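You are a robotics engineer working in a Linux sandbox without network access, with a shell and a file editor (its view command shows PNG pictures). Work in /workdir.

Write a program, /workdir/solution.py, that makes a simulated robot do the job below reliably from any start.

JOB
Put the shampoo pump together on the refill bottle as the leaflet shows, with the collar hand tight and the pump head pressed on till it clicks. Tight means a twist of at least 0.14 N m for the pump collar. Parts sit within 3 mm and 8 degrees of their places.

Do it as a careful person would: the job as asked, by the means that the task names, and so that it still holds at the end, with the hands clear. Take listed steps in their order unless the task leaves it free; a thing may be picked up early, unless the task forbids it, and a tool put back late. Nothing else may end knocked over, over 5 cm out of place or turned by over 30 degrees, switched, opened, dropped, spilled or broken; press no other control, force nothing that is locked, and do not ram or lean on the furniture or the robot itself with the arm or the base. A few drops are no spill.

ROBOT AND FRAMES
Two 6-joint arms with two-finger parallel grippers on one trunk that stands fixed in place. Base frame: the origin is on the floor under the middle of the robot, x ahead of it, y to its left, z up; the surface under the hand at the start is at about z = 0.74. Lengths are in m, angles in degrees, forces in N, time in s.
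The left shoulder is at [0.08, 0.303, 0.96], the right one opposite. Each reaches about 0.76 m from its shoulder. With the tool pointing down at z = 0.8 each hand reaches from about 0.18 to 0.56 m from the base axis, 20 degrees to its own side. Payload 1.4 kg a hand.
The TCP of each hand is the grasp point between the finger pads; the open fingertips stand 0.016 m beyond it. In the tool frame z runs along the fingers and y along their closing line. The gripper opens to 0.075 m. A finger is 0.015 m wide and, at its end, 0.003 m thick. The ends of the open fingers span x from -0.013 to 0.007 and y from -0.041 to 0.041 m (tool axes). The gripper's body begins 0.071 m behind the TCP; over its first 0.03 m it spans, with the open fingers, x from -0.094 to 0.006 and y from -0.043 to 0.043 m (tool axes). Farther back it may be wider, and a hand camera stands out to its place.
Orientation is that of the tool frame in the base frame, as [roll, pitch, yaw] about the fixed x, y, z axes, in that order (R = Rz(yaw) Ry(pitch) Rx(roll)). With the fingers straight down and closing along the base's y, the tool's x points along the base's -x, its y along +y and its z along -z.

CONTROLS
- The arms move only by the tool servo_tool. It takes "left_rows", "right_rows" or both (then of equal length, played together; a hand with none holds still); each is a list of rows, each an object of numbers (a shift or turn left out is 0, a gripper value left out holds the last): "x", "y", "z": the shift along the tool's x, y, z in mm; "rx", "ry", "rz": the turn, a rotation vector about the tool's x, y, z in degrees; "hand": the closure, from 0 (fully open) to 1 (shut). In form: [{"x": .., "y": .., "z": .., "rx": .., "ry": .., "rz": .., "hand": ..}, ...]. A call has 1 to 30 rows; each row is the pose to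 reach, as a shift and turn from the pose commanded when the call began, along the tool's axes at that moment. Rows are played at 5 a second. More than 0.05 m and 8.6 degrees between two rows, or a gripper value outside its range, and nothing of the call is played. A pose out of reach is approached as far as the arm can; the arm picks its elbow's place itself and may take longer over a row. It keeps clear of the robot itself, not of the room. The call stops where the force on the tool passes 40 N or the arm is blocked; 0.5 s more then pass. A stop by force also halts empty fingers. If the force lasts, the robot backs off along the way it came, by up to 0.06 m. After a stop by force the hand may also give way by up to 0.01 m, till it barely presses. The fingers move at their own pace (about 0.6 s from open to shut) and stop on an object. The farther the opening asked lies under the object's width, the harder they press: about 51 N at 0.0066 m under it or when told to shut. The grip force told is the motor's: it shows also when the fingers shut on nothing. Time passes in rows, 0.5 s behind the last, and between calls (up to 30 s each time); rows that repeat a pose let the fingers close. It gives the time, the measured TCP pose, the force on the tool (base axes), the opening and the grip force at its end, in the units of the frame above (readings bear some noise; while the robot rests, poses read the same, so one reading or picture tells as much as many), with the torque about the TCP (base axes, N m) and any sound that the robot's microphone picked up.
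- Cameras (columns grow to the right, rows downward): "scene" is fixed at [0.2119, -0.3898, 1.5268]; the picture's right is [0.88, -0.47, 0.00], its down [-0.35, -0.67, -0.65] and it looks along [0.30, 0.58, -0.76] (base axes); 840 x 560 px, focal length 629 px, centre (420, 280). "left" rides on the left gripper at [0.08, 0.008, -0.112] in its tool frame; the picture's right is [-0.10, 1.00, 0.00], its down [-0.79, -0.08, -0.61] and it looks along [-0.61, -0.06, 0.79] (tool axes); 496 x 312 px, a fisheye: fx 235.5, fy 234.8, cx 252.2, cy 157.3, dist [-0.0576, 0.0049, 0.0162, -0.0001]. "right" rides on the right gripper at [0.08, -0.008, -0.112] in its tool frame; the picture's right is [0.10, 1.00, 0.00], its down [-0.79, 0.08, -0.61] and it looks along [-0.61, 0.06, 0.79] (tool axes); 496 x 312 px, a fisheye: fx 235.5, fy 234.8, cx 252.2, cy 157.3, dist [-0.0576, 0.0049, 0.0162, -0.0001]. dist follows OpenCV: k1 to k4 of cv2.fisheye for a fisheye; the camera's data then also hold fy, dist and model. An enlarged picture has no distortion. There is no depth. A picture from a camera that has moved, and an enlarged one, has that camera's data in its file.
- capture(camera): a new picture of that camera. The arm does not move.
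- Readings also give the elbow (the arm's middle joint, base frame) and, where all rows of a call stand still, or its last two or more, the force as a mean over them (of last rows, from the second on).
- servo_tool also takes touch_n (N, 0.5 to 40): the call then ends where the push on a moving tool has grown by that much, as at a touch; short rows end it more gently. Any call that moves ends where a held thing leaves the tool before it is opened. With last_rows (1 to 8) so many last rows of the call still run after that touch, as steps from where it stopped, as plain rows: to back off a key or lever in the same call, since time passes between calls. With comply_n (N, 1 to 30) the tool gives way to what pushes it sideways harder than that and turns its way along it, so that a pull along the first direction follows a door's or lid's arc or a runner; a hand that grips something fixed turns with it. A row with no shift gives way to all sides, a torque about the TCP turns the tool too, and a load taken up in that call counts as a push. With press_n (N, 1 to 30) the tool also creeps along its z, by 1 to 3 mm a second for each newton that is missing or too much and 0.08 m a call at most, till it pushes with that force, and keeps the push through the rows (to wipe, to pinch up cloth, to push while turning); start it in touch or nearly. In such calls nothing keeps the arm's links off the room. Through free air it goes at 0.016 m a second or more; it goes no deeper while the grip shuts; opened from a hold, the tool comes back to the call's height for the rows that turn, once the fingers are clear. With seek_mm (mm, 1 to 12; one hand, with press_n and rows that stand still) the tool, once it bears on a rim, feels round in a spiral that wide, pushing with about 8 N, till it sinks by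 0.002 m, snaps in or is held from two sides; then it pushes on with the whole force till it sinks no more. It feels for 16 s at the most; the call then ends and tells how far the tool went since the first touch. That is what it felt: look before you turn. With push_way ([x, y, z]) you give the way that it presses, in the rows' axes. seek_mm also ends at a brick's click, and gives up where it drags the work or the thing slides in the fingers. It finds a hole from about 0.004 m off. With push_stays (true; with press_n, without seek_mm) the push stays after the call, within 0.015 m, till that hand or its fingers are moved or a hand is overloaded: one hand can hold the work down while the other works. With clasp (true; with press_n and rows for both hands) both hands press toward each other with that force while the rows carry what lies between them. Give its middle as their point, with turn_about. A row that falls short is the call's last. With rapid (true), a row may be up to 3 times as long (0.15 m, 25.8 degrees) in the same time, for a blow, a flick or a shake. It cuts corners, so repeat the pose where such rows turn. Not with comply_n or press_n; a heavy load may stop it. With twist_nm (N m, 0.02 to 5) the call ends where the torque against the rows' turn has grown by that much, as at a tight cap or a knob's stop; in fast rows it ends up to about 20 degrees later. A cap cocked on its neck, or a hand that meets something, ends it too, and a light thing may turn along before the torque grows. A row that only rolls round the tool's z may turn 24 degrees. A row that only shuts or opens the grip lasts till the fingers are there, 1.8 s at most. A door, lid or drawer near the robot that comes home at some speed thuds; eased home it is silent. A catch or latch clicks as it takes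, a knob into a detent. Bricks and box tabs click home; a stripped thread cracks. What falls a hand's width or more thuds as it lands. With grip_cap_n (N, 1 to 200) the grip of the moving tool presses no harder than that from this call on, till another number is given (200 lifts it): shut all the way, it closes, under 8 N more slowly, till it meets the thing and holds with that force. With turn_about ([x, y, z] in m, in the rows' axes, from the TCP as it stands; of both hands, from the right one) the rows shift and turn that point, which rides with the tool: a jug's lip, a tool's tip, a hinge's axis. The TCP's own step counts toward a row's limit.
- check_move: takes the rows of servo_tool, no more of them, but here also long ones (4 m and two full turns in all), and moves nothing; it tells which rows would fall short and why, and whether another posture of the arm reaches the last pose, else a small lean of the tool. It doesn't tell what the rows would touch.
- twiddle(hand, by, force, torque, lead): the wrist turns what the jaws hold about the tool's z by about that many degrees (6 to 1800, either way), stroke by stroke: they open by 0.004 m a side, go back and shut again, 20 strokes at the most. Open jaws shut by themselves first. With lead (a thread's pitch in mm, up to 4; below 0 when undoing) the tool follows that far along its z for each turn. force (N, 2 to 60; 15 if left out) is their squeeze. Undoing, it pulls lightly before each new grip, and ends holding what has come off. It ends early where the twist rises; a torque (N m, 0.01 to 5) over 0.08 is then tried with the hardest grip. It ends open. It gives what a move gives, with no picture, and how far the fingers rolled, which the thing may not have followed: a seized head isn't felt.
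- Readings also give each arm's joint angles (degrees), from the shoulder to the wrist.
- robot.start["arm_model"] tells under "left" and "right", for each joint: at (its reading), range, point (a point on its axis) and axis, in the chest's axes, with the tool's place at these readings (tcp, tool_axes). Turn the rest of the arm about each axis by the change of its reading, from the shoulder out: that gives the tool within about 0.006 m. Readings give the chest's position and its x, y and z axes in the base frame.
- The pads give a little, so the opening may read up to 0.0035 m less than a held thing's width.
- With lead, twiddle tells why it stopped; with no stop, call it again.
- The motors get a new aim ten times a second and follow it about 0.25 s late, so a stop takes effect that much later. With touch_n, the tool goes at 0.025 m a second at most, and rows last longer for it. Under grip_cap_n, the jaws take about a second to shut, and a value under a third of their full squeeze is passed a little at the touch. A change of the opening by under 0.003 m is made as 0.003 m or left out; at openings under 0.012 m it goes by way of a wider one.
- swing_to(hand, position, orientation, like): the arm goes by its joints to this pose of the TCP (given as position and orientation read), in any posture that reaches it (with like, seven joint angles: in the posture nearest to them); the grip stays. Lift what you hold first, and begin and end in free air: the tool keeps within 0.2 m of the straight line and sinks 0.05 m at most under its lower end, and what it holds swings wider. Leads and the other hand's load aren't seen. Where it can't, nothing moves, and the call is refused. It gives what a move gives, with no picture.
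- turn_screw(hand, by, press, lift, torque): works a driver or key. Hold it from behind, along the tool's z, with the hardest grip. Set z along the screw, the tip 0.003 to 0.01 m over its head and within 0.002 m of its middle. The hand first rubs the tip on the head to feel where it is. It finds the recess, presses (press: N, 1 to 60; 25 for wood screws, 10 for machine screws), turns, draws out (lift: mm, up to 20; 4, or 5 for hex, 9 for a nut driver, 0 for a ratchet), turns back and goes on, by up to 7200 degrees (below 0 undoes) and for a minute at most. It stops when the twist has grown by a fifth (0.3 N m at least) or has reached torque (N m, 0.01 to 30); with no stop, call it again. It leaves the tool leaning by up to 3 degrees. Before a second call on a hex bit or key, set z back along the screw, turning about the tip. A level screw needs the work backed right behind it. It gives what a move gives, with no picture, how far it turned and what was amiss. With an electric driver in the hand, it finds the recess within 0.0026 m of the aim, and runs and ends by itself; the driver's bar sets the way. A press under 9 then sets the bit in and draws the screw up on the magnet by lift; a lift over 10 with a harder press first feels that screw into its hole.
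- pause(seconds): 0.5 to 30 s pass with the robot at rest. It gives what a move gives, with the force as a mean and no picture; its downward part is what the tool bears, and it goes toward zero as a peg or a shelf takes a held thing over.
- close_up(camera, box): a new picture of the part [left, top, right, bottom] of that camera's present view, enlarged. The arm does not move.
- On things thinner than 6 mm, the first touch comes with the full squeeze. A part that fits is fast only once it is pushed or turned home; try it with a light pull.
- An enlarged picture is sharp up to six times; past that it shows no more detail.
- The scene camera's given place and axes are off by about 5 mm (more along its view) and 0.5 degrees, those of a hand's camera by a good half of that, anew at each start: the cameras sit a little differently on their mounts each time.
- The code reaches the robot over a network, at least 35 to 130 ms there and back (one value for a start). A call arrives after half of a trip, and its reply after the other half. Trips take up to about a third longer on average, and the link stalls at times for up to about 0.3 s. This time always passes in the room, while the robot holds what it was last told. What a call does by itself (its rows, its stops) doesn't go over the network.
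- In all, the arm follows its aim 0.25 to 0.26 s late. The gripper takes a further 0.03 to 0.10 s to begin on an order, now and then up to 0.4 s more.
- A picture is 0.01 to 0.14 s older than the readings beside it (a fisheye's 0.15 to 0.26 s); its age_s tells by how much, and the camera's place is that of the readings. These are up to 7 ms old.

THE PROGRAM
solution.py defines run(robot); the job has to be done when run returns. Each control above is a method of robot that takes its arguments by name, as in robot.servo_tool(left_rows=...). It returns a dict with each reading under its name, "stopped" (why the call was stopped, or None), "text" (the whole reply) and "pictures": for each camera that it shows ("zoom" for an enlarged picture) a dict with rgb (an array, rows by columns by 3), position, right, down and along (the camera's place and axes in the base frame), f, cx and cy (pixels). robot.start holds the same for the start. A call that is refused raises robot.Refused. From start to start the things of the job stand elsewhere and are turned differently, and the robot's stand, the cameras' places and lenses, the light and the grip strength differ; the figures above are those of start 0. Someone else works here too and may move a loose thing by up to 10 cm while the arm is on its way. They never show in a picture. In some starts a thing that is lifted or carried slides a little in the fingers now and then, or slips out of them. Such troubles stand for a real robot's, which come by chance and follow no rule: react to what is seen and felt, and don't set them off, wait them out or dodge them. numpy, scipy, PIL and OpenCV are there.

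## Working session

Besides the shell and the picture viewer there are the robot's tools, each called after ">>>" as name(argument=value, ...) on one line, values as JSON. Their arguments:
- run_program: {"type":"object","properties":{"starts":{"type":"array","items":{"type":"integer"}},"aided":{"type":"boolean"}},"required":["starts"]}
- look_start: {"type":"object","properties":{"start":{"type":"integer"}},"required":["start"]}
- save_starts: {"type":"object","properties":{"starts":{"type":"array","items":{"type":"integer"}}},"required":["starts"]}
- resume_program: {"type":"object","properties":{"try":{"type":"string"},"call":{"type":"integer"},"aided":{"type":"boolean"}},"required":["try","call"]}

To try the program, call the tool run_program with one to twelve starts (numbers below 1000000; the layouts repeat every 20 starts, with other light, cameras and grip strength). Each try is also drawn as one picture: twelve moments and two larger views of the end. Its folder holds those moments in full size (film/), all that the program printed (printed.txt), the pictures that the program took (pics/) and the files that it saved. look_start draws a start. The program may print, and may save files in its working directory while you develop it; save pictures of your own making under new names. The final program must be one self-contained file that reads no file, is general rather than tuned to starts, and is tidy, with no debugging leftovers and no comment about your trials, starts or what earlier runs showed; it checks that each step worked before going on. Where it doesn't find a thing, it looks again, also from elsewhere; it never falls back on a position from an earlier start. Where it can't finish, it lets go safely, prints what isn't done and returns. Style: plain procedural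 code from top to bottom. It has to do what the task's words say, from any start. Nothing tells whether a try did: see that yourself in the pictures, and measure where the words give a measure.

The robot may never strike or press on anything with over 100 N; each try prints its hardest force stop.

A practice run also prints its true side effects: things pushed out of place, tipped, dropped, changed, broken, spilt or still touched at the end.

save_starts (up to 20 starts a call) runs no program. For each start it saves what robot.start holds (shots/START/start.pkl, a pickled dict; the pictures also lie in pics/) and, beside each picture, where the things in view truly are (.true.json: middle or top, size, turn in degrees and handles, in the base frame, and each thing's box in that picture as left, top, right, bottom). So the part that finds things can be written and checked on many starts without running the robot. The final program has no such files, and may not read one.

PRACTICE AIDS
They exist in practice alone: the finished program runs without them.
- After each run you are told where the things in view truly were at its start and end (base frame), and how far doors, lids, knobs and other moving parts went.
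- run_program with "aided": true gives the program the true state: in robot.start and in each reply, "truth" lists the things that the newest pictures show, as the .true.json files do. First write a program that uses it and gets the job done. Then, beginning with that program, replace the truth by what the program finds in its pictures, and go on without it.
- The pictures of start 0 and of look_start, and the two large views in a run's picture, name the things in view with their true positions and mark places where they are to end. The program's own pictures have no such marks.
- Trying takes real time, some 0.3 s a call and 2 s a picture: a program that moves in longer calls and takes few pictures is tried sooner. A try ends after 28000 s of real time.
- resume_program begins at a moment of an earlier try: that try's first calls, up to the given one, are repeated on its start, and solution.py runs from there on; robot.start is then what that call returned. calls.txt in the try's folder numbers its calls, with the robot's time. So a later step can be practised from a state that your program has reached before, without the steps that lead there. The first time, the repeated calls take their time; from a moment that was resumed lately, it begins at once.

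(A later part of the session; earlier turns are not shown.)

>>> run_program(starts=[0,9,10,16,3,4,7,11,13,1,6,8], aided=true)

```text
start 0: the program ran to its end; ended at 651 s after 540 calls; force stops 0; side effects: sp bottle is still touched; picture: runs/013_start0/film.png
truly, at the start (base frame, m): refill bottle middle [0.518, 0.146, 0.801], turned -103.0 degrees; neck seal middle [0.496, 0.26, 0.753], turned 87.0 degrees; pump barrel middle [0.58, 0.337, 0.759], turned -163.0 degrees; pump spring middle [0.511, 0.335, 0.763], turned 21.0 degrees; piston middle [0.471, -0.007, 0.773], turned -134.0 degrees; pump collar middle [0.505, -0.138, 0.766], turned 87.0 degrees; pump head middle [0.441, -0.161, 0.752], turned -112.0 degrees; valve board middle [0.515, 0.32, 0.78], turned -90.0 degrees; plunger board middle [0.523, -0.073, 0.748], turned -103.0 degrees
truly, at the end (base frame, m): refill bottle middle [0.358, -0.021, 0.804], turned -113.0 degrees; neck seal middle [0.496, 0.26, 0.753], turned 87.0 degrees; pump barrel middle [0.58, 0.337, 0.759], turned -163.0 degrees; pump spring middle [0.511, 0.335, 0.763], turned 21.0 degrees; piston middle [0.471, -0.007, 0.773], turned -134.0 degrees; pump collar middle [0.35, -0.028, 0.869], turned -51.0 degrees; pump head middle [0.441, -0.161, 0.752], turned -112.0 degrees; plunger board middle [0.523, -0.073, 0.748], turned -103.0 degrees; valve board middle [0.515, 0.32, 0.78], turned -90.0 degrees; shampoo pump leaflet middle [0.764, 0.02, 0.873], turned -96.0 degrees

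start 9: the program ran to its end; ended at 451 s after 73 calls; force stops 0; side effects: sp bottle is still touched; picture: runs/013_start9/film.png
truly, at the start (base frame, m): refill bottle middle [0.527, -0.042, 0.801], turned -100.0 degrees; neck seal middle [0.537, 0.243, 0.753], turned -133.0 degrees; pump barrel middle [0.495, 0.106, 0.759], turned -152.0 degrees; piston middle [0.473, -0.282, 0.773], turned -152.0 degrees; pump collar middle [0.571, -0.272, 0.764], turned 81.0 degrees; pump head middle [0.452, -0.131, 0.76], turned 158.0 degrees; plunger board middle [0.501, -0.199, 0.748], turned -82.0 degrees
truly, at the end (base frame, m): refill bottle middle [0.4, 0.002, 0.801], turned -103.0 degrees; neck seal middle [0.537, 0.243, 0.753], turned -133.0 degrees; pump barrel middle [0.495, 0.106, 0.759], turned -152.0 degrees; pump spring middle [0.594, 0.258, 0.763], turned -109.0 degrees; piston middle [0.472, -0.282, 0.773], turned -152.0 degrees; pump collar middle [0.4, 0.003, 0.875], turned 58.0 degrees; pump head middle [0.451, -0.131, 0.76], turned 158.0 degrees; plunger board middle [0.501, -0.199, 0.748], turned -83.0 degrees; valve board middle [0.537, 0.18, 0.78], turned -84.0 degrees; shampoo pump leaflet middle [0.756, -0.152, 0.873], turned -80.0 degrees

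start 10: the program ran to its end; ended at 22 s after 12 calls; force stops 0; side effects: none; picture: runs/013_start10/film.png
truly, at the start (base frame, m): refill bottle middle [0.506, 0.051, 0.801], turned -58.0 degrees; neck seal middle [0.581, 0.336, 0.753], turned 35.0 degrees; pump barrel middle [0.511, 0.236, 0.763], turned -120.0 degrees; valve ball middle [0.369, 0.294, 0.746], turned -178.0 degrees; pump spring middle [0.509, 0.333, 0.763], turned 11.0 degrees; piston middle [0.558, -0.118, 0.773], turned 128.0 degrees; pump collar middle [0.539, -0.191, 0.764], turned 74.0 degrees; pump head middle [0.437, -0.062, 0.76], turned -134.0 degrees; valve board middle [0.515, 0.27, 0.78], turned -90.0 degrees
truly, at the end (base frame, m): refill bottle middle [0.47, 0.052, 0.801], turned -62.0 degrees; neck seal middle [0.581, 0.336, 0.753], turned 35.0 degrees; pump barrel middle [0.511, 0.236, 0.763], turned -120.0 degrees; valve ball middle [0.369, 0.294, 0.746], turned -178.0 degrees; pump spring middle [0.509, 0.333, 0.763], turned 11.0 degrees; piston middle [0.558, -0.118, 0.773], turned 128.0 degrees; pump collar middle [0.539, -0.191, 0.764], turned 74.0 degrees; pump head middle [0.437, -0.062, 0.76], turned -134.0 degrees; plunger board middle [0.51, -0.099, 0.748], turned -96.0 degrees; valve board middle [0.515, 0.27, 0.78], turned -90.0 degrees; shampoo pump leaflet middle [0.784, 0.039, 0.873], turned -95.0 degrees
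   bring_bottle(robot)
    ~~~~~~~~~~~~^^^^^^^
  File "solution.py", line 1784, in bring_bottle
    raise RuntimeError("the bottle could not be carried")
RuntimeError: the bottle could not be carried

start 16: the program ran to its end; ended at 184 s after 112 calls; force stops 0; side effects: sp bottle is still touched; sp collar is still touched; picture: runs/013_start16/film.png
truly, at the start (base frame, m): refill bottle middle [0.532, 0.034, 0.801], turned -83.0 degrees; neck seal middle [0.426, 0.204, 0.745], turned -90.0 degrees; pump barrel middle [0.564, 0.291, 0.759], turned -38.0 degrees; pump spring middle [0.494, 0.14, 0.763], turned -104.0 degrees; piston middle [0.451, -0.23, 0.773], turned 40.0 degrees; pump collar middle [0.548, -0.249, 0.763], turned -14.0 degrees; pump head middle [0.479, -0.098, 0.76], turned -102.0 degrees; valve board middle [0.528, 0.207, 0.78], turned -86.0 degrees; plunger board middle [0.515, -0.155, 0.748], turned -90.0 degrees
truly, at the end (base frame, m): refill bottle middle [0.402, 0.012, 0.801], turned -82.0 degrees; neck seal middle [0.426, 0.204, 0.745], turned -90.0 degrees; pump barrel middle [0.564, 0.291, 0.759], turned -38.0 degrees; pump spring middle [0.494, 0.14, 0.763], turned -104.0 degrees; piston middle [0.451, -0.23, 0.773], turned 40.0 degrees; pump collar middle [0.402, 0.012, 0.873], turned 73.0 degrees; pump head middle [0.479, -0.098, 0.76], turned -102.0 degrees; plunger board middle [0.515, -0.155, 0.748], turned -90.0 degrees; valve board middle [0.528, 0.207, 0.78], turned -86.0 degrees; shampoo pump leaflet middle [0.753, 0.084, 0.873], turned -86.0 degrees
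           ~~~~~~~~~~~~^^
Refused: row 1 steps farther than a row can; nothing moved

start 3: the program ran to its end; ended at 1318 s after 788 calls; force stops 0; side effects: none; picture: runs/013_start3/film.png
truly, at the start (base frame, m): refill bottle middle [0.508, 0.17, 0.801], turned -77.0 degrees; neck seal middle [0.443, 0.34, 0.753], turned -94.0 degrees; pump barrel middle [0.59, 0.421, 0.755], turned 64.0 degrees; valve ball middle [0.482, 0.495, 0.746], turned 47.0 degrees; pump spring middle [0.542, 0.472, 0.749], turned -1.0 degrees; piston middle [0.57, -0.026, 0.773], turned 110.0 degrees; pump collar middle [0.491, -0.059, 0.766], turned -10.0 degrees; pump head middle [0.459, 0.044, 0.76], turned -26.0 degrees; valve board middle [0.515, 0.37, 0.78], turned -90.0 degrees
truly, at the end (base frame, m): refill bottle middle [0.356, -0.011, 0.801], turned -78.0 degrees; neck seal middle [0.356, -0.011, 0.861], turned -108.0 degrees; pump barrel middle [0.356, -0.011, 0.813], turned 35.0 degrees; piston middle [0.359, -0.002, 0.888], turned 149.0 degrees; pump collar middle [0.279, -0.194, 0.758], turned -13.0 degrees; pump head middle [0.459, 0.044, 0.76], turned -26.0 degrees; plunger board middle [0.515, -0.005, 0.748], turned -90.0 degrees; valve board middle [0.515, 0.37, 0.78], turned -90.0 degrees
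Stopped: the collar does not go in. Not done: put on the collar; tighten the collar; read the label; put on the head
The hands could not be cleared: the right arm did not get through.

start 4: the program ran to its end; ended at 1051 s after 545 calls; force stops 0; side effects: none; picture: runs/013_start4/film.png
truly, at the start (base frame, m): refill bottle middle [0.522, 0.06, 0.801], turned -95.0 degrees; neck seal middle [0.512, 0.2, 0.753], turned 0.0 degrees; pump barrel middle [0.627, 0.231, 0.751], turned -38.0 degrees; valve ball middle [0.48, 0.295, 0.754], turned 83.0 degrees; pump spring middle [0.428, 0.222, 0.755], turned -15.0 degrees; piston middle [0.573, -0.097, 0.773], turned -84.0 degrees; pump collar middle [0.464, -0.197, 0.763], turned 166.0 degrees; pump head middle [0.495, -0.133, 0.76], turned -170.0 degrees; valve board middle [0.515, 0.27, 0.78], turned -90.0 degrees; plunger board middle [0.518, -0.102, 0.748], turned -90.0 degrees
truly, at the end (base frame, m): refill bottle middle [0.384, 0.002, 0.801], turned -95.0 degrees; neck seal middle [0.383, 0.002, 0.862], turned 76.0 degrees; pump barrel middle [0.627, 0.231, 0.751], turned -38.0 degrees; valve ball middle [0.48, 0.295, 0.754], turned 84.0 degrees; pump spring middle [0.428, 0.222, 0.755], turned -15.0 degrees; piston middle [0.573, -0.097, 0.773], turned -84.0 degrees; pump collar middle [0.377, -0.212, 0.758], turned 145.0 degrees; pump head middle [0.495, -0.133, 0.76], turned -170.0 degrees; valve board middle [0.515, 0.27, 0.78], turned -90.0 degrees; plunger board middle [0.518, -0.102, 0.748], turned -90.0 degrees
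Stopped: the seal is nowhere to be seen. Not done: put on the seal; put on the barrel; put on the ball; put on the spring; put on the piston; put on the collar; tighten the collar; read the label; put on the head

start 7: the program ran to its end; ended at 623 s after 327 calls; force stops 0; side effects: none; picture: runs/013_start7/film.png
truly, at the start (base frame, m): refill bottle middle [0.501, 0.165, 0.801], turned -109.0 degrees; neck seal middle [0.43, 0.286, 0.75], turned 168.0 degrees; pump barrel middle [0.536, 0.4, 0.76], turned 75.0 degrees; valve ball middle [0.367, 0.339, 0.746], turned -40.0 degrees; pump spring middle [0.605, 0.318, 0.749], turned -78.0 degrees; piston middle [0.453, -0.094, 0.773], turned -104.0 degrees; pump collar middle [0.511, -0.113, 0.766], turned 111.0 degrees; pump head middle [0.591, 0.004, 0.76], turned 161.0 degrees; valve board middle [0.512, 0.313, 0.78], turned -87.0 degrees
truly, at the end (base frame, m): refill bottle middle [0.378, 0.003, 0.801], turned -109.0 degrees; neck seal middle [0.379, 0.003, 0.862], turned -109.0 degrees; pump barrel middle [0.379, 0.004, 0.814], turned 30.0 degrees; valve ball middle [0.379, 0.003, 0.828], turned 6.0 degrees; pump spring middle [0.605, 0.318, 0.749], turned -78.0 degrees; piston middle [0.453, -0.094, 0.773], turned -104.0 degrees; pump collar middle [0.511, -0.113, 0.766], turned 111.0 degrees; pump head middle [0.591, 0.004, 0.76], turned 161.0 degrees; valve board middle [0.511, 0.312, 0.78], turned -87.0 degrees; plunger board middle [0.523, -0.044, 0.748], turned -94.0 degrees
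Stopped: the spring is not where it was. Not done: put on the spring; put on the piston; put on the collar; tighten the collar; read the label; put on the head

start 11: the program ran to its end; ended at 1132 s after 755 calls; force stops 0; side effects: none; picture: runs/013_start11/film.png
truly, at the start (base frame, m): refill bottle middle [0.518, -0.011, 0.801], turned -87.0 degrees; neck seal middle [0.494, 0.141, 0.753], turned -107.0 degrees; pump barrel middle [0.545, 0.238, 0.759], turned -68.0 degrees; valve ball middle [0.432, 0.314, 0.746], turned 45.0 degrees; pump spring middle [0.442, 0.097, 0.763], turned -74.0 degrees; piston middle [0.471, -0.274, 0.748], turned 174.0 degrees; pump collar middle [0.529, -0.187, 0.766], turned 100.0 degrees; pump head middle [0.58, -0.321, 0.752], turned -150.0 degrees; valve board middle [0.515, 0.17, 0.78], turned -90.0 degrees; plunger board middle [0.512, -0.161, 0.748], turned -96.0 degrees
truly, at the end (base frame, m): refill bottle middle [0.377, -0.013, 0.801], turned -87.0 degrees; neck seal middle [0.376, -0.013, 0.861], turned -117.0 degrees; pump barrel middle [0.376, -0.014, 0.813], turned 116.0 degrees; pump spring middle [0.376, -0.013, 0.85], turned -76.0 degrees; piston middle [0.383, -0.008, 0.888], turned -38.0 degrees; pump collar middle [0.312, -0.156, 0.758], turned 10.0 degrees; pump head middle [0.58, -0.321, 0.752], turned -150.0 degrees; plunger board middle [0.512, -0.161, 0.748], turned -96.0 degrees; valve board middle [0.515, 0.17, 0.78], turned -90.0 degrees
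Stopped: the collar does not go in. Not done: put on the collar; tighten the collar; read the label; put on the head

start 13: the program ran to its end; ended at 1321 s after 788 calls; force stops 0; side effects: none; picture: runs/013_start13/film.png
truly, at the start (base frame, m): refill bottle middle [0.516, 0.012, 0.801], turned -75.0 degrees; neck seal middle [0.562, 0.268, 0.745], turned -91.0 degrees; pump barrel middle [0.541, 0.055, 0.751], turned 99.0 degrees; valve ball middle [0.5, 0.173, 0.754], turned 147.0 degrees; pump spring middle [0.465, 0.141, 0.763], turned -58.0 degrees; piston middle [0.465, -0.294, 0.773], turned -48.0 degrees; pump collar middle [0.596, -0.194, 0.763], turned -72.0 degrees; pump head middle [0.477, -0.182, 0.76], turned -51.0 degrees; valve board middle [0.514, 0.157, 0.78], turned -96.0 degrees; plunger board middle [0.505, -0.236, 0.748], turned -96.0 degrees
truly, at the end (base frame, m): refill bottle middle [0.384, -0.004, 0.801], turned -78.0 degrees; neck seal middle [0.385, -0.004, 0.861], turned 162.0 degrees; pump barrel middle [0.386, -0.003, 0.813], turned -20.0 degrees; valve ball middle [0.385, -0.004, 0.827], turned -34.0 degrees; pump spring middle [0.387, -0.003, 0.85], turned -92.0 degrees; piston middle [0.389, -0.003, 0.89], turned 51.0 degrees; pump collar middle [0.354, -0.15, 0.763], turned -90.0 degrees; pump head middle [0.477, -0.182, 0.76], turned -51.0 degrees; plunger board middle [0.505, -0.236, 0.748], turned -96.0 degrees; valve board middle [0.514, 0.157, 0.78], turned -96.0 degrees; shampoo pump leaflet middle [0.768, -0.121, 0.873], turned -83.0 degrees
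Stopped: the barrel is not where it was. Not done: put on the collar; tighten the collar; read the label; put on the head

start 1: the program ran to its end; ended at 715 s after 389 calls; force stops 0; side effects: none; picture: runs/013_start1/film.png
truly, at the start (base frame, m): refill bottle middle [0.527, -0.008, 0.801], turned -68.0 degrees; neck seal middle [0.577, 0.255, 0.75], turned 115.0 degrees; pump barrel middle [0.447, 0.221, 0.761], turned -29.0 degrees; valve ball middle [0.463, 0.32, 0.746], turned -110.0 degrees; pump spring middle [0.508, 0.236, 0.763], turned -7.0 degrees; piston middle [0.568, -0.323, 0.748], turned -176.0 degrees; pump collar middle [0.568, -0.221, 0.766], turned 81.0 degrees; pump head middle [0.528, -0.147, 0.76], turned -36.0 degrees; plunger board middle [0.525, -0.202, 0.748], turned -94.0 degrees
truly, at the end (base frame, m): refill bottle middle [0.379, 0.007, 0.801], turned -68.0 degrees; neck seal middle [0.379, 0.006, 0.861], turned 111.0 degrees; pump barrel middle [0.447, 0.221, 0.761], turned -29.0 degrees; valve ball middle [0.463, 0.32, 0.746], turned -110.0 degrees; pump spring middle [0.508, 0.236, 0.763], turned -7.0 degrees; piston middle [0.568, -0.323, 0.748], turned -176.0 degrees; pump collar middle [0.568, -0.221, 0.766], turned 81.0 degrees; pump head middle [0.528, -0.147, 0.76], turned -36.0 degrees; plunger board middle [0.525, -0.202, 0.748], turned -94.0 degrees; valve board middle [0.513, 0.159, 0.78], turned -85.0 degrees
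Stopped: the left arm did not get through. Not done: put on the seal; put on the barrel; put on the ball; put on the spring; put on the piston; put on the collar; tighten the collar; read the label; put on the head

start 6: the program ran to its end; ended at 917 s after 558 calls; force stops 0; side effects: none; picture: runs/013_start6/film.png
truly, at the start (base frame, m): refill bottle middle [0.5, 0.042, 0.801], turned -106.0 degrees; neck seal middle [0.556, 0.18, 0.753], turned 109.0 degrees; pump barrel middle [0.566, 0.26, 0.759], turned -58.0 degrees; valve ball middle [0.46, 0.387, 0.746], turned -179.0 degrees; pump spring middle [0.567, 0.311, 0.763], turned -113.0 degrees; piston middle [0.567, -0.247, 0.765], turned 162.0 degrees; pump collar middle [0.427, -0.122, 0.763], turned -6.0 degrees; pump head middle [0.582, -0.082, 0.76], turned -14.0 degrees; valve board middle [0.552, 0.233, 0.78], turned -83.0 degrees; plunger board middle [0.515, -0.155, 0.748], turned -90.0 degrees
truly, at the end (base frame, m): refill bottle middle [0.384, 0.001, 0.801], turned -105.0 degrees; neck seal middle [0.383, 0.002, 0.861], turned 105.0 degrees; pump barrel middle [0.382, 0.002, 0.813], turned 121.0 degrees; valve ball middle [0.381, 0.002, 0.827], turned 32.0 degrees; piston middle [0.388, 0.001, 0.89], turned -145.0 degrees; pump collar middle [0.364, -0.143, 0.758], turned 28.0 degrees; pump head middle [0.582, -0.082, 0.76], turned -14.0 degrees; plunger board middle [0.515, -0.155, 0.748], turned -90.0 degrees; valve board middle [0.552, 0.233, 0.78], turned -83.0 degrees
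Stopped: the collar does not go in. Not done: put on the collar; tighten the collar; read the label; put on the head

start 8: the program ran to its end; ended at 836 s after 535 calls; force stops 0; side effects: none; picture: runs/013_start8/film.png
truly, at the start (base frame, m): refill bottle middle [0.516, 0.117, 0.801], turned -96.0 degrees; neck seal middle [0.437, 0.197, 0.746], turned 12.0 degrees; pump barrel middle [0.519, 0.259, 0.759], turned -58.0 degrees; valve ball middle [0.501, 0.383, 0.746], turned 112.0 degrees; pump spring middle [0.468, 0.276, 0.757], turned -115.0 degrees; piston middle [0.439, -0.15, 0.773], turned -86.0 degrees; pump collar middle [0.572, -0.034, 0.763], turned 179.0 degrees; pump head middle [0.489, -0.193, 0.76], turned -71.0 degrees; valve board middle [0.533, 0.263, 0.78], turned -95.0 degrees; plunger board middle [0.506, -0.11, 0.748], turned -86.0 degrees
truly, at the end (base frame, m): refill bottle middle [0.379, 0.018, 0.801], turned -103.0 degrees; neck seal middle [0.379, 0.017, 0.861], turned -13.0 degrees; pump barrel middle [0.379, 0.016, 0.813], turned -37.0 degrees; piston middle [0.385, 0.009, 0.888], turned 131.0 degrees; pump collar middle [0.303, 0.155, 0.758], turned -134.0 degrees; pump head middle [0.489, -0.193, 0.76], turned -71.0 degrees; valve board middle [0.535, 0.265, 0.78], turned -95.0 degrees; plunger board middle [0.506, -0.11, 0.748], turned -86.0 degrees; shampoo pump leaflet middle [0.764, 0.016, 0.873], turned -98.0 degrees
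Stopped: the barrel is not where it was. Not done: put on the collar; tighten the collar; read the label; put on the head
```

```bash
cd /workdir; cut -c1-330 runs/013_start9/log.txt | tail -60
```

```text
6 12s refit bottle 0.68 [-1.82  1.09  0.14  0.   -0.   -0.  ]
8 14s refit bottle 0.71 [ 0.44  0.69  0.12  0.   -0.    0.  ]
9 16s at grasp [ 0.08 -1.02 -1.33 -0.37  0.34 -0.14]
10 18s gripped 37.80 29.60
10 18s carry 10 0
15 28s refit bottle 0.73 [ 1.83 -1.58  0.32  0.    0.   -0.  ]
16 34s grasp collar 15.50 [right, <[ 2.9  1.7 28.2] z[-0.3  -0.17 -0.94] y30>, 45.80, 61.80]
19 40s refit collar 0.76 [ 2.46 -0.75  0.22  0.59 -0.18 -0.13]
21 41s refit collar 0.80 [ 0.42  2.98 -0.22  0.18  0.02 -0.04]
22 43s at grasp [-1.16 -0.43 -2.1   0.05  0.59  0.27]
23 46s gripped 45.30 18.80
26 56s watch True 12 [ 22.06 -14.81 155.31 -20.77  60.09 -11.57]
28 56s measure collar {collar: 0.86, bottle: 0.62} held [ 0.35 -0.26 -0.02 -0.47  0.21  0.32] base [-0.46  2.1   2.5   0.01 -0.08 -0.  ]
28 56s   miss [1.45 5.13 1.58] 1.55
35 65s measure collar {collar: 0.87, bottle: 0.65} held [-0.05  0.01 -0.    0.05  0.06 -0.03] base [-0.18  0.17 -0.07  0.   -0.02  0.  ]
35 65s   miss [1.02 0.37 1.44] 0.30
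37 68s placed F [0.90, 0.90, 3.70] M [-0.15, 0.12, -0.01] Mo [0.06, 0.07, 0.07] lag6 -0.05 az -8.6 z 144.7 w 45.30 collar 81.00 0 117.00 bottle [0.40, 0.00] -100.00 0
41 71s inspect collar {collar: 0.84, bottle: 0.44} <[ -1.1  -0.6 119. ] z[-0.   -0.01  1.  ] y0> base [ 0.58 -0.15 -1.38  0.03  0.01 -0.  ]
43 79s hold 14.90 [left, <[ 3.4  8.6 84.9] z[-0.35 -0.89 -0.29] y-112>, 57.20, 75.00] 360.00 290.00
47 94s refit bottle 0.56 [-2.04 -2.94  1.15  0.03 -0.03  0.03]
49 96s refit bottle 0.57 [-0.79 -1.34  0.02  0.    0.    0.  ]
50 99s at grasp [-0.24  1.81 -0.26  0.84  0.41 -0.31]
51 101s gripped 56.70 29.80
56 106s inspect collar {collar: 0.76, bottle: 0.56} <[  0.1   0.5 118.5] z[-0.   -0.01  1.  ] y0> base [ 4.14  4.55 -0.06  0.03  0.05  0.  ]
57 108s CHECKPOINT ready
58 137s    SAID twiddle fingers rolled: 10.0 | strokes: 3 | stopped: the arm has no room for the strokes
59 137s twiddled 40 F [4.00, 1.80, 0.00] M [0.01, 0.00, 0.08] Mo [-0.06, 0.02, -0.03] lag6 -44.08 az -79.0 z 146.5 w 45.30 collar 70.00 0 117.00 bottle [0.40, 0.00] -101.00 0
60 166s    SAID twiddle fingers rolled: 3.0 | strokes: 3 | stopped: the arm has no room for the strokes
61 166s twiddled 90 F [3.20, 3.50, 0.40] M [-0.04, 0.07, 0.05] Mo [-0.03, -0.02, -0.04] lag6 -35.28 az -70.6 z 141.1 w 44.60 collar 70.00 0 117.00 bottle [0.40, 0.00] -101.00 0
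62 195s    SAID twiddle fingers rolled: 3.0 | strokes: 3 | stopped: the arm has no room for the strokes
63 195s twiddled 360 F [3.00, 3.00, 0.00] M [0.00, 0.08, 0.07] Mo [-0.02, -0.02, -0.04] lag6 -35.34 az -70.6 z 133.2 w 44.60 collar 68.00 0 117.00 bottle [0.40, 0.00] -101.00 0
64 222s    SAID twiddle fingers rolled: 3.0 | strokes: 3 | stopped: the arm has no room for the strokes
65 222s twiddled 360 F [1.50, 1.80, 0.60] M [-0.01, 0.01, 0.03] Mo [0.00, -0.03, -0.06] lag6 -35.26 az -70.6 z 124.7 w 44.00 collar 67.00 0 117.00 bottle [0.40, 0.00] -101.00 0
66 251s    SAID twiddle fingers rolled: 3.0 | strokes: 3 | stopped: the arm has no room for the strokes
67 251s twiddled 360 F [1.50, 1.00, -0.50] M [-0.04, 0.08, 0.08] Mo [-0.03, -0.04, -0.01] lag6 -34.47 az -69.6 z 119.3 w 43.40 collar 66.00 1 117.00 bottle [0.40, 0.00] -102.00 1
68 321s    SAID twiddle fingers rolled: 2.0 | strokes: 3
69 321s twiddled 360 F [-0.90, -0.30, 0.30] M [-0.01, -0.01, 0.03] Mo [-0.05, -0.01, -0.01] lag6 -39.16 az -74.4 z 99.3 w 74.70 collar 65.00 0 117.00 bottle [0.40, 0.00] -102.00 0
70 384s    SAID twiddle fingers rolled: 8.0 | strokes: 3
71 384s twiddled 360 F [-1.40, -0.90, 0.10] M [0.01, 0.06, 0.04] Mo [0.04, -0.06, -0.01] lag6 -34.16 az -69.4 z 120.7 w 74.70 collar 58.00 0 117.00 bottle [0.40, 0.00] -103.00 0
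72 451s    SAID twiddle fingers rolled: 4.0 | strokes: 4
73 451s twiddled 90 F [-0.80, -0.80, 0.60] M [-0.01, 0.04, 0.02] Mo [0.00, -0.03, 0.02] lag6 -30.63 az -66.3 z 114.8 w 75.00 collar 58.00 0 117.00 bottle [0.40, 0.00] -103.00 0
73 451s real 2368.89 cpu 15.12
```

```bash
cd /workdir && grep -v "inspect\|SAID" runs/013_start0/log.txt | cut -c1-250 | sed -n 14,75p
```

```text
29 66s   miss [ 1.81  2.32 -0.37] 0.21
33 70s measure collar {collar: 0.72, bottle: 0.69} held [-0.05  0.01  0.01 -0.08  0.07  0.03] base [ 0.54 -0.76 -0.44  0.02  0.05 -0.  ]
33 70s   miss [ 0.49 -0.3   0.76] 0.14
35 73s placed F [0.20, 1.40, 3.60] M [-0.07, 0.21, -0.02] Mo [0.04, 0.00, 0.01] lag6 -0.27 az 155.7 z 147.3 w 44.10 collar -41.00 1 117.00 bottle [0.38, -0.01] -103.00 0
41 88s hold 15.00 [right, <[ 3.3  8.7 84.9] z[-0.34 -0.89 -0.29] y-111>, 57.20, 75.00] 70.00 0.00
45 105s refit bottle 0.68 [-1.33  2.12 -0.    0.03 -0.01  0.01]
47 107s refit bottle 0.71 [-0.32  0.58  0.33  0.   -0.   -0.  ]
48 109s at grasp [-0.31  0.07 -0.09 -0.66  0.34  0.03]
49 111s gripped 56.60 30.80
55 120s CHECKPOINT ready
60 125s gripped 0 F [-0.50, -0.90, 1.10] M [0.04, -0.08, 0.01] Mo [-0.02, -0.02, -0.02] lag6 -0.23 az 70.0 z 153.6 w 44.80 collar -41.00 0 117.00 bottle [0.38, -0.00] -103.00 0
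62 128s   turned 0 F [-2.90, 3.60, 1.90] M [-0.12, -0.02, 0.06] Mo [-0.03, -0.04, -0.06] lag6 -0.71 az 0.3 z 152.4 w 44.80 collar -110.00 0 117.00 bottle [0.38, -0.00] -104.00 0
70 138s gripped 0 F [3.20, -3.00, 0.40] M [0.03, 0.04, -0.03] Mo [-0.02, -0.02, 0.00] lag6 0.42 az 70.0 z 153.0 w 45.20 collar -110.00 0 117.00 bottle [0.38, -0.00] -104.00 0
72 141s   turned 0 F [-3.20, 4.30, 1.60] M [-0.10, 0.01, 0.04] Mo [-0.01, -0.09, -0.02] lag6 -0.51 az 0.2 z 151.6 w 45.20 collar -180.00 0 116.00 bottle [0.38, -0.00] -104.00 0
80 151s gripped 0 F [0.70, -0.30, 0.30] M [-0.01, 0.01, 0.03] Mo [0.00, 0.00, -0.02] lag6 0.27 az 70.3 z 152.7 w 44.80 collar -180.00 0 116.00 bottle [0.38, -0.00] -104.00 0
82 154s   turned 0 F [-5.50, 5.20, 1.00] M [-0.25, -0.04, 0.06] Mo [0.04, 0.03, -0.06] lag6 -0.48 az 0.1 z 151.0 w 44.80 collar 110.00 1 116.00 bottle [0.38, -0.00] -104.00 1
90 164s gripped 0 F [1.50, -0.10, -0.40] M [-0.02, -0.01, 0.00] Mo [-0.02, 0.00, -0.04] lag6 -0.18 az 69.9 z 152.5 w 44.50 collar 110.00 0 116.00 bottle [0.38, -0.00] -104.00 0
92 167s   turned 0 F [-3.50, 3.70, 2.40] M [-0.13, -0.02, 0.06] Mo [-0.02, -0.05, -0.02] lag6 -0.62 az 0.3 z 150.9 w 44.50 collar 41.00 1 115.00 bottle [0.38, -0.00] -104.00 1
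100 176s gripped 0 F [1.80, -2.80, 1.00] M [0.02, 0.00, -0.03] Mo [-0.05, 0.00, 0.01] lag6 -0.19 az 70.0 z 152.1 w 45.20 collar 41.00 0 115.00 bottle [0.38, -0.00] -104.00 0
102 180s   turned 0 F [-0.80, 0.70, 2.20] M [-0.17, 0.03, 0.03] Mo [0.01, 0.02, -0.03] lag6 -0.59 az 0.3 z 150.6 w 45.20 collar -28.00 1 114.00 bottle [0.38, -0.00] -105.00 1
110 189s gripped 0 F [0.10, -0.50, 0.10] M [-0.05, -0.10, 0.02] Mo [0.01, -0.01, 0.00] lag6 0.28 az 70.4 z 151.8 w 44.80 collar -28.00 0 114.00 bottle [0.38, -0.00] -105.00 0
112 193s   turned 0 F [-1.90, 4.10, 2.20] M [-0.10, 0.03, 0.06] Mo [-0.02, 0.02, -0.05] lag6 -0.90 az 0.6 z 150.0 w 44.80 collar -98.00 0 114.00 bottle [0.38, -0.00] -105.00 0
120 202s gripped 0 F [1.00, -1.90, 0.40] M [0.03, -0.01, -0.01] Mo [-0.05, -0.03, -0.01] lag6 0.27 az 70.3 z 151.0 w 44.10 collar -98.00 0 114.00 bottle [0.38, -0.00] -105.00 0
122 206s   turned 0 F [-3.70, 2.90, 0.90] M [-0.13, 0.00, 0.05] Mo [-0.06, -0.07, -0.02] lag6 -0.86 az 0.4 z 149.7 w 44.10 collar -167.00 1 113.00 bottle [0.38, -0.01] -105.00 0
130 215s gripped 0 F [2.10, -1.50, 1.10] M [0.05, 0.06, 0.01] Mo [-0.08, -0.03, 0.06] lag6 0.22 az 70.3 z 149.8 w 45.20 collar -167.00 0 113.00 bottle [0.38, -0.01] -105.00 0
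132 218s   turned 0 F [-3.30, 3.10, 2.80] M [-0.12, -0.05, 0.10] Mo [-0.07, -0.05, -0.02] lag6 -0.47 az 0.1 z 148.1 w 45.20 collar 123.00 1 113.00 bottle [0.38, -0.01] -105.00 0
140 228s gripped 0 F [0.70, -1.30, 0.10] M [0.01, -0.05, 0.01] Mo [-0.06, 0.03, -0.05] lag6 0.22 az 70.4 z 149.1 w 45.20 collar 123.00 0 113.00 bottle [0.38, -0.00] -105.00 0
142 232s   turned 0 F [-2.60, 3.40, 2.10] M [-0.05, 0.04, 0.09] Mo [-0.12, -0.04, -0.08] lag6 -0.61 az 0.3 z 147.6 w 45.20 collar 53.00 1 112.00 bottle [0.38, -0.01] -105.00 1
150 241s gripped 0 F [2.60, -3.40, 0.50] M [0.05, 0.04, -0.05] Mo [-0.03, -0.07, 0.00] lag6 0.20 az 70.3 z 149.0 w 44.10 collar 54.00 0 112.00 bottle [0.38, -0.01] -105.00 1
152 244s   turned 0 F [-5.10, 5.90, 0.60] M [-0.30, -0.16, 0.07] Mo [0.10, 0.20, -0.04] lag6 -0.39 az 0.0 z 147.2 w 44.10 collar -16.00 1 112.00 bottle [0.38, -0.01] -106.00 1
160 254s gripped 0 F [-0.10, -0.10, 1.00] M [-0.03, 0.02, 0.00] Mo [-0.05, -0.03, 0.00] lag6 0.13 az 70.2 z 151.3 w 45.20 collar -16.00 1 112.00 bottle [0.38, -0.01] -106.00 1
162 257s   turned 0 F [-3.40, 4.00, 2.10] M [-0.03, -0.04, 0.05] Mo [-0.10, -0.02, -0.01] lag6 -0.45 az 0.2 z 149.1 w 45.20 collar -86.00 0 111.00 bottle [0.38, -0.01] -106.00 0
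170 266s gripped 0 F [0.10, -1.50, 0.80] M [0.04, -0.01, 0.01] Mo [-0.08, 0.04, 0.00] lag6 0.13 az 70.2 z 148.1 w 45.20 collar -86.00 0 111.00 bottle [0.38, -0.00] -106.00 0
172 270s   turned 0 F [-3.30, 2.40, 1.80] M [-0.17, -0.02, 0.09] Mo [0.01, 0.03, 0.00] lag6 -0.69 az 0.4 z 146.4 w 45.20 collar -155.00 0 110.00 bottle [0.38, -0.01] -106.00 0
180 280s gripped 0 F [1.10, -1.30, -0.20] M [-0.01, -0.04, -0.01] Mo [-0.05, 0.03, 0.02] lag6 0.25 az 70.4 z 146.6 w 44.10 collar -155.00 0 110.00 bottle [0.38, -0.00] -106.00 0
182 283s   turned 0 F [-2.80, 3.60, 2.10] M [-0.13, 0.06, 0.07] Mo [-0.05, -0.05, -0.05] lag6 -0.81 az 0.5 z 145.1 w 44.10 collar 135.00 1 110.00 bottle [0.38, -0.01] -106.00 1
190 292s gripped 0 F [-0.80, 0.10, -0.10] M [-0.06, -0.04, -0.04] Mo [-0.05, 0.00, 0.04] lag6 0.27 az 70.3 z 148.3 w 45.20 collar 135.00 1 110.00 bottle [0.38, -0.01] -106.00 1
192 296s   turned 0 F [0.90, 0.90, 3.60] M [-0.09, -0.03, 0.06] Mo [-0.01, -0.02, -0.02] lag6 -0.49 az 0.1 z 146.5 w 45.20 collar 66.00 1 109.00 bottle [0.38, -0.01] -106.00 1
200 305s gripped 0 F [2.00, -2.00, -0.30] M [0.04, -0.03, 0.02] Mo [-0.04, -0.07, 0.02] lag6 -0.01 az 69.9 z 146.3 w 45.20 collar 66.00 1 109.00 bottle [0.38, -0.00] -106.00 1
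202 306s   turned 0 F [-3.10, 1.20, 3.00] M [-0.09, -0.04, 0.08] Mo [-0.01, 0.02, 0.00] lag6 -0.49 az 56.1 z 144.4 w 45.20 collar 52.00 1 109.00 bottle [0.38, -0.00] -106.00 1
204 308s   turned 1 F [-3.90, 5.70, 1.80] M [-0.09, 0.01, 0.00] Mo [-0.09, -0.10, 0.00] lag6 -0.49 az 41.9 z 144.3 w 45.20 collar 38.00 1 109.00 bottle [0.38, -0.00] -106.00 1
206 309s   turned 2 F [-3.80, 2.70, 2.60] M [-0.03, -0.02, 0.08] Mo [-0.11, -0.03, -0.03] lag6 -0.94 az 28.5 z 144.3 w 45.20 collar 25.00 0 109.00 bottle [0.38, -0.00] -106.00 0
208 311s   turned 3 F [-3.10, 4.20, 2.40] M [-0.20, -0.08, 0.04] Mo [0.03, 0.04, 0.02] lag6 -0.52 az 14.2 z 144.4 w 45.20 collar 10.00 1 109.00 bottle [0.38, -0.00] -106.00 1
210 312s   turned 4 F [-2.10, 3.40, 2.50] M [0.04, 0.03, 0.06] Mo [-0.10, -0.10, -0.03] lag6 -0.69 az 0.4 z 144.4 w 45.20 collar -4.00 0 109.00 bottle [0.38, -0.00] -106.00 1
218 322s gripped 0 F [0.70, -0.80, -0.90] M [-0.03, -0.05, 0.02] Mo [-0.05, 0.04, -0.04] lag6 0.08 az 70.1 z 145.0 w 44.50 collar -4.00 0 109.00 bottle [0.38, -0.00] -106.00 0
220 323s   turned 0 F [-4.70, 2.30, 1.30] M [-0.13, -0.13, 0.06] Mo [0.03, 0.11, -0.01] lag6 -0.67 az 56.2 z 143.7 w 44.50 collar -18.00 1 109.00 bottle [0.38, -0.01] -106.00 1
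222 325s   turned 1 F [-2.90, 2.30, 1.50] M [-0.09, -0.08, 0.22] Mo [-0.05, 0.02, -0.14] lag6 -1.56 az 42.9 z 143.7 w 44.50 collar -31.00 0 108.00 bottle [0.38, -0.01] -106.00 0
224 326s   turned 2 F [-2.90, 2.90, 2.10] M [0.04, -0.09, 0.40] Mo [-0.09, 0.00, -0.38] lag6 -2.06 az 29.7 z 143.7 w 44.50 collar -44.00 0 108.00 bottle [0.38, -0.01] -106.00 0
226 328s   turned 3 F [-4.10, 2.40, 2.00] M [0.01, -0.08, 0.56] Mo [-0.10, 0.03, -0.43] lag6 -3.79 az 17.4 z 144.0 w 45.60 collar -45.00 1 108.00 bottle [0.38, -0.01] -107.00 1
228 330s   turned 4 F [-4.30, 3.10, 2.10] M [-0.05, 0.00, 0.37] Mo [-0.10, -0.04, -0.26] lag6 -1.94 az 1.4 z 143.7 w 44.10 collar -45.00 1 108.00 bottle [0.38, -0.01] -107.00 1
236 339s gripped 1 F [0.60, -0.90, -0.40] M [-0.02, -0.07, 0.00] Mo [-0.08, -0.01, -0.01] lag6 -0.04 az 69.9 z 144.9 w 45.20 collar -45.00 1 108.00 bottle [0.38, -0.01] -107.00 1
238 341s   turned 0 F [-4.20, 0.70, 1.60] M [0.04, 0.03, 0.47] Mo [-0.21, -0.08, -0.40] lag6 -3.19 az 58.9 z 143.4 w 44.50 collar -45.00 0 108.00 bottle [0.38, -0.00] -107.00 0
240 342s   turned 1 F [-1.00, 0.10, 4.10] M [0.03, -0.09, 0.44] Mo [-0.12, -0.02, -0.40] lag6 -2.67 az 44.2 z 143.8 w 45.20 collar -45.00 1 108.00 bottle [0.38, -0.01] -107.00 1
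242 344s   turned 2 F [-3.40, 3.50, 1.40] M [-0.15, -0.14, 0.49] Mo [0.02, 0.14, -0.36] lag6 -3.01 az 30.5 z 143.7 w 44.10 collar -45.00 1 108.00 bottle [0.38, -0.01] -107.00 1
244 346s   turned 3 F [-3.20, 2.70, 0.90] M [-0.06, 0.07, 0.53] Mo [-0.10, -0.04, -0.46] lag6 -3.42 az 17.4 z 143.7 w 45.20 collar -45.00 1 108.00 bottle [0.38, -0.01] -107.00 1
246 348s   turned 4 F [-3.00, 1.90, 2.10] M [-0.04, -0.10, 0.32] Mo [-0.05, -0.02, -0.26] lag6 -1.67 az 1.3 z 143.5 w 44.10 collar -45.00 1 108.00 bottle [0.38, -0.01] -107.00 1
254 357s gripped 2 F [1.10, -1.00, 0.60] M [-0.04, 0.05, -0.04] Mo [-0.08, -0.05, 0.03] lag6 0.32 az 70.1 z 144.9 w 44.80 collar -45.00 1 108.00 bottle [0.38, -0.01] -107.00 1
256 359s   turned 0 F [-4.10, 0.40, 3.00] M [0.01, -0.09, 0.77] Mo [-0.10, 0.09, -0.66] lag6 -4.82 az 60.5 z 143.3 w 44.10 collar -45.00 1 108.00 bottle [0.38, -0.01] -107.00 1
258 360s   turned 1 F [-3.70, 2.40, 1.90] M [-0.02, 0.01, 0.64] Mo [-0.04, -0.02, -0.55] lag6 -4.51 az 46.0 z 143.7 w 45.20 collar -46.00 1 108.00 bottle [0.38, -0.01] -107.00 1
260 363s   turned 2 F [-0.50, 2.40, 3.20] M [-0.08, -0.05, 0.45] Mo [-0.03, -0.01, -0.36] lag6 -2.99 az 30.9 z 143.9 w 44.10 collar -46.00 1 108.00 bottle [0.38, -0.01] -107.00 1
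262 364s   turned 3 F [-1.60, 2.70, 2.50] M [0.04, 0.14, 0.29] Mo [-0.16, -0.20, -0.15] lag6 -2.27 az 16.7 z 143.7 w 43.70 collar -46.00 1 108.00 bottle [0.38, -0.01] -108.00 1
265 368s   turned 4 F [0.00, 0.90, -0.40] M [-0.01, -0.02, 0.00] Mo [-0.02, 0.02, 0.02] lag6 -0.05 az 0.7 z 144.1 w 0.00 collar -45.00 2 108.00 bottle [0.38, -0.00] -107.00 2
```

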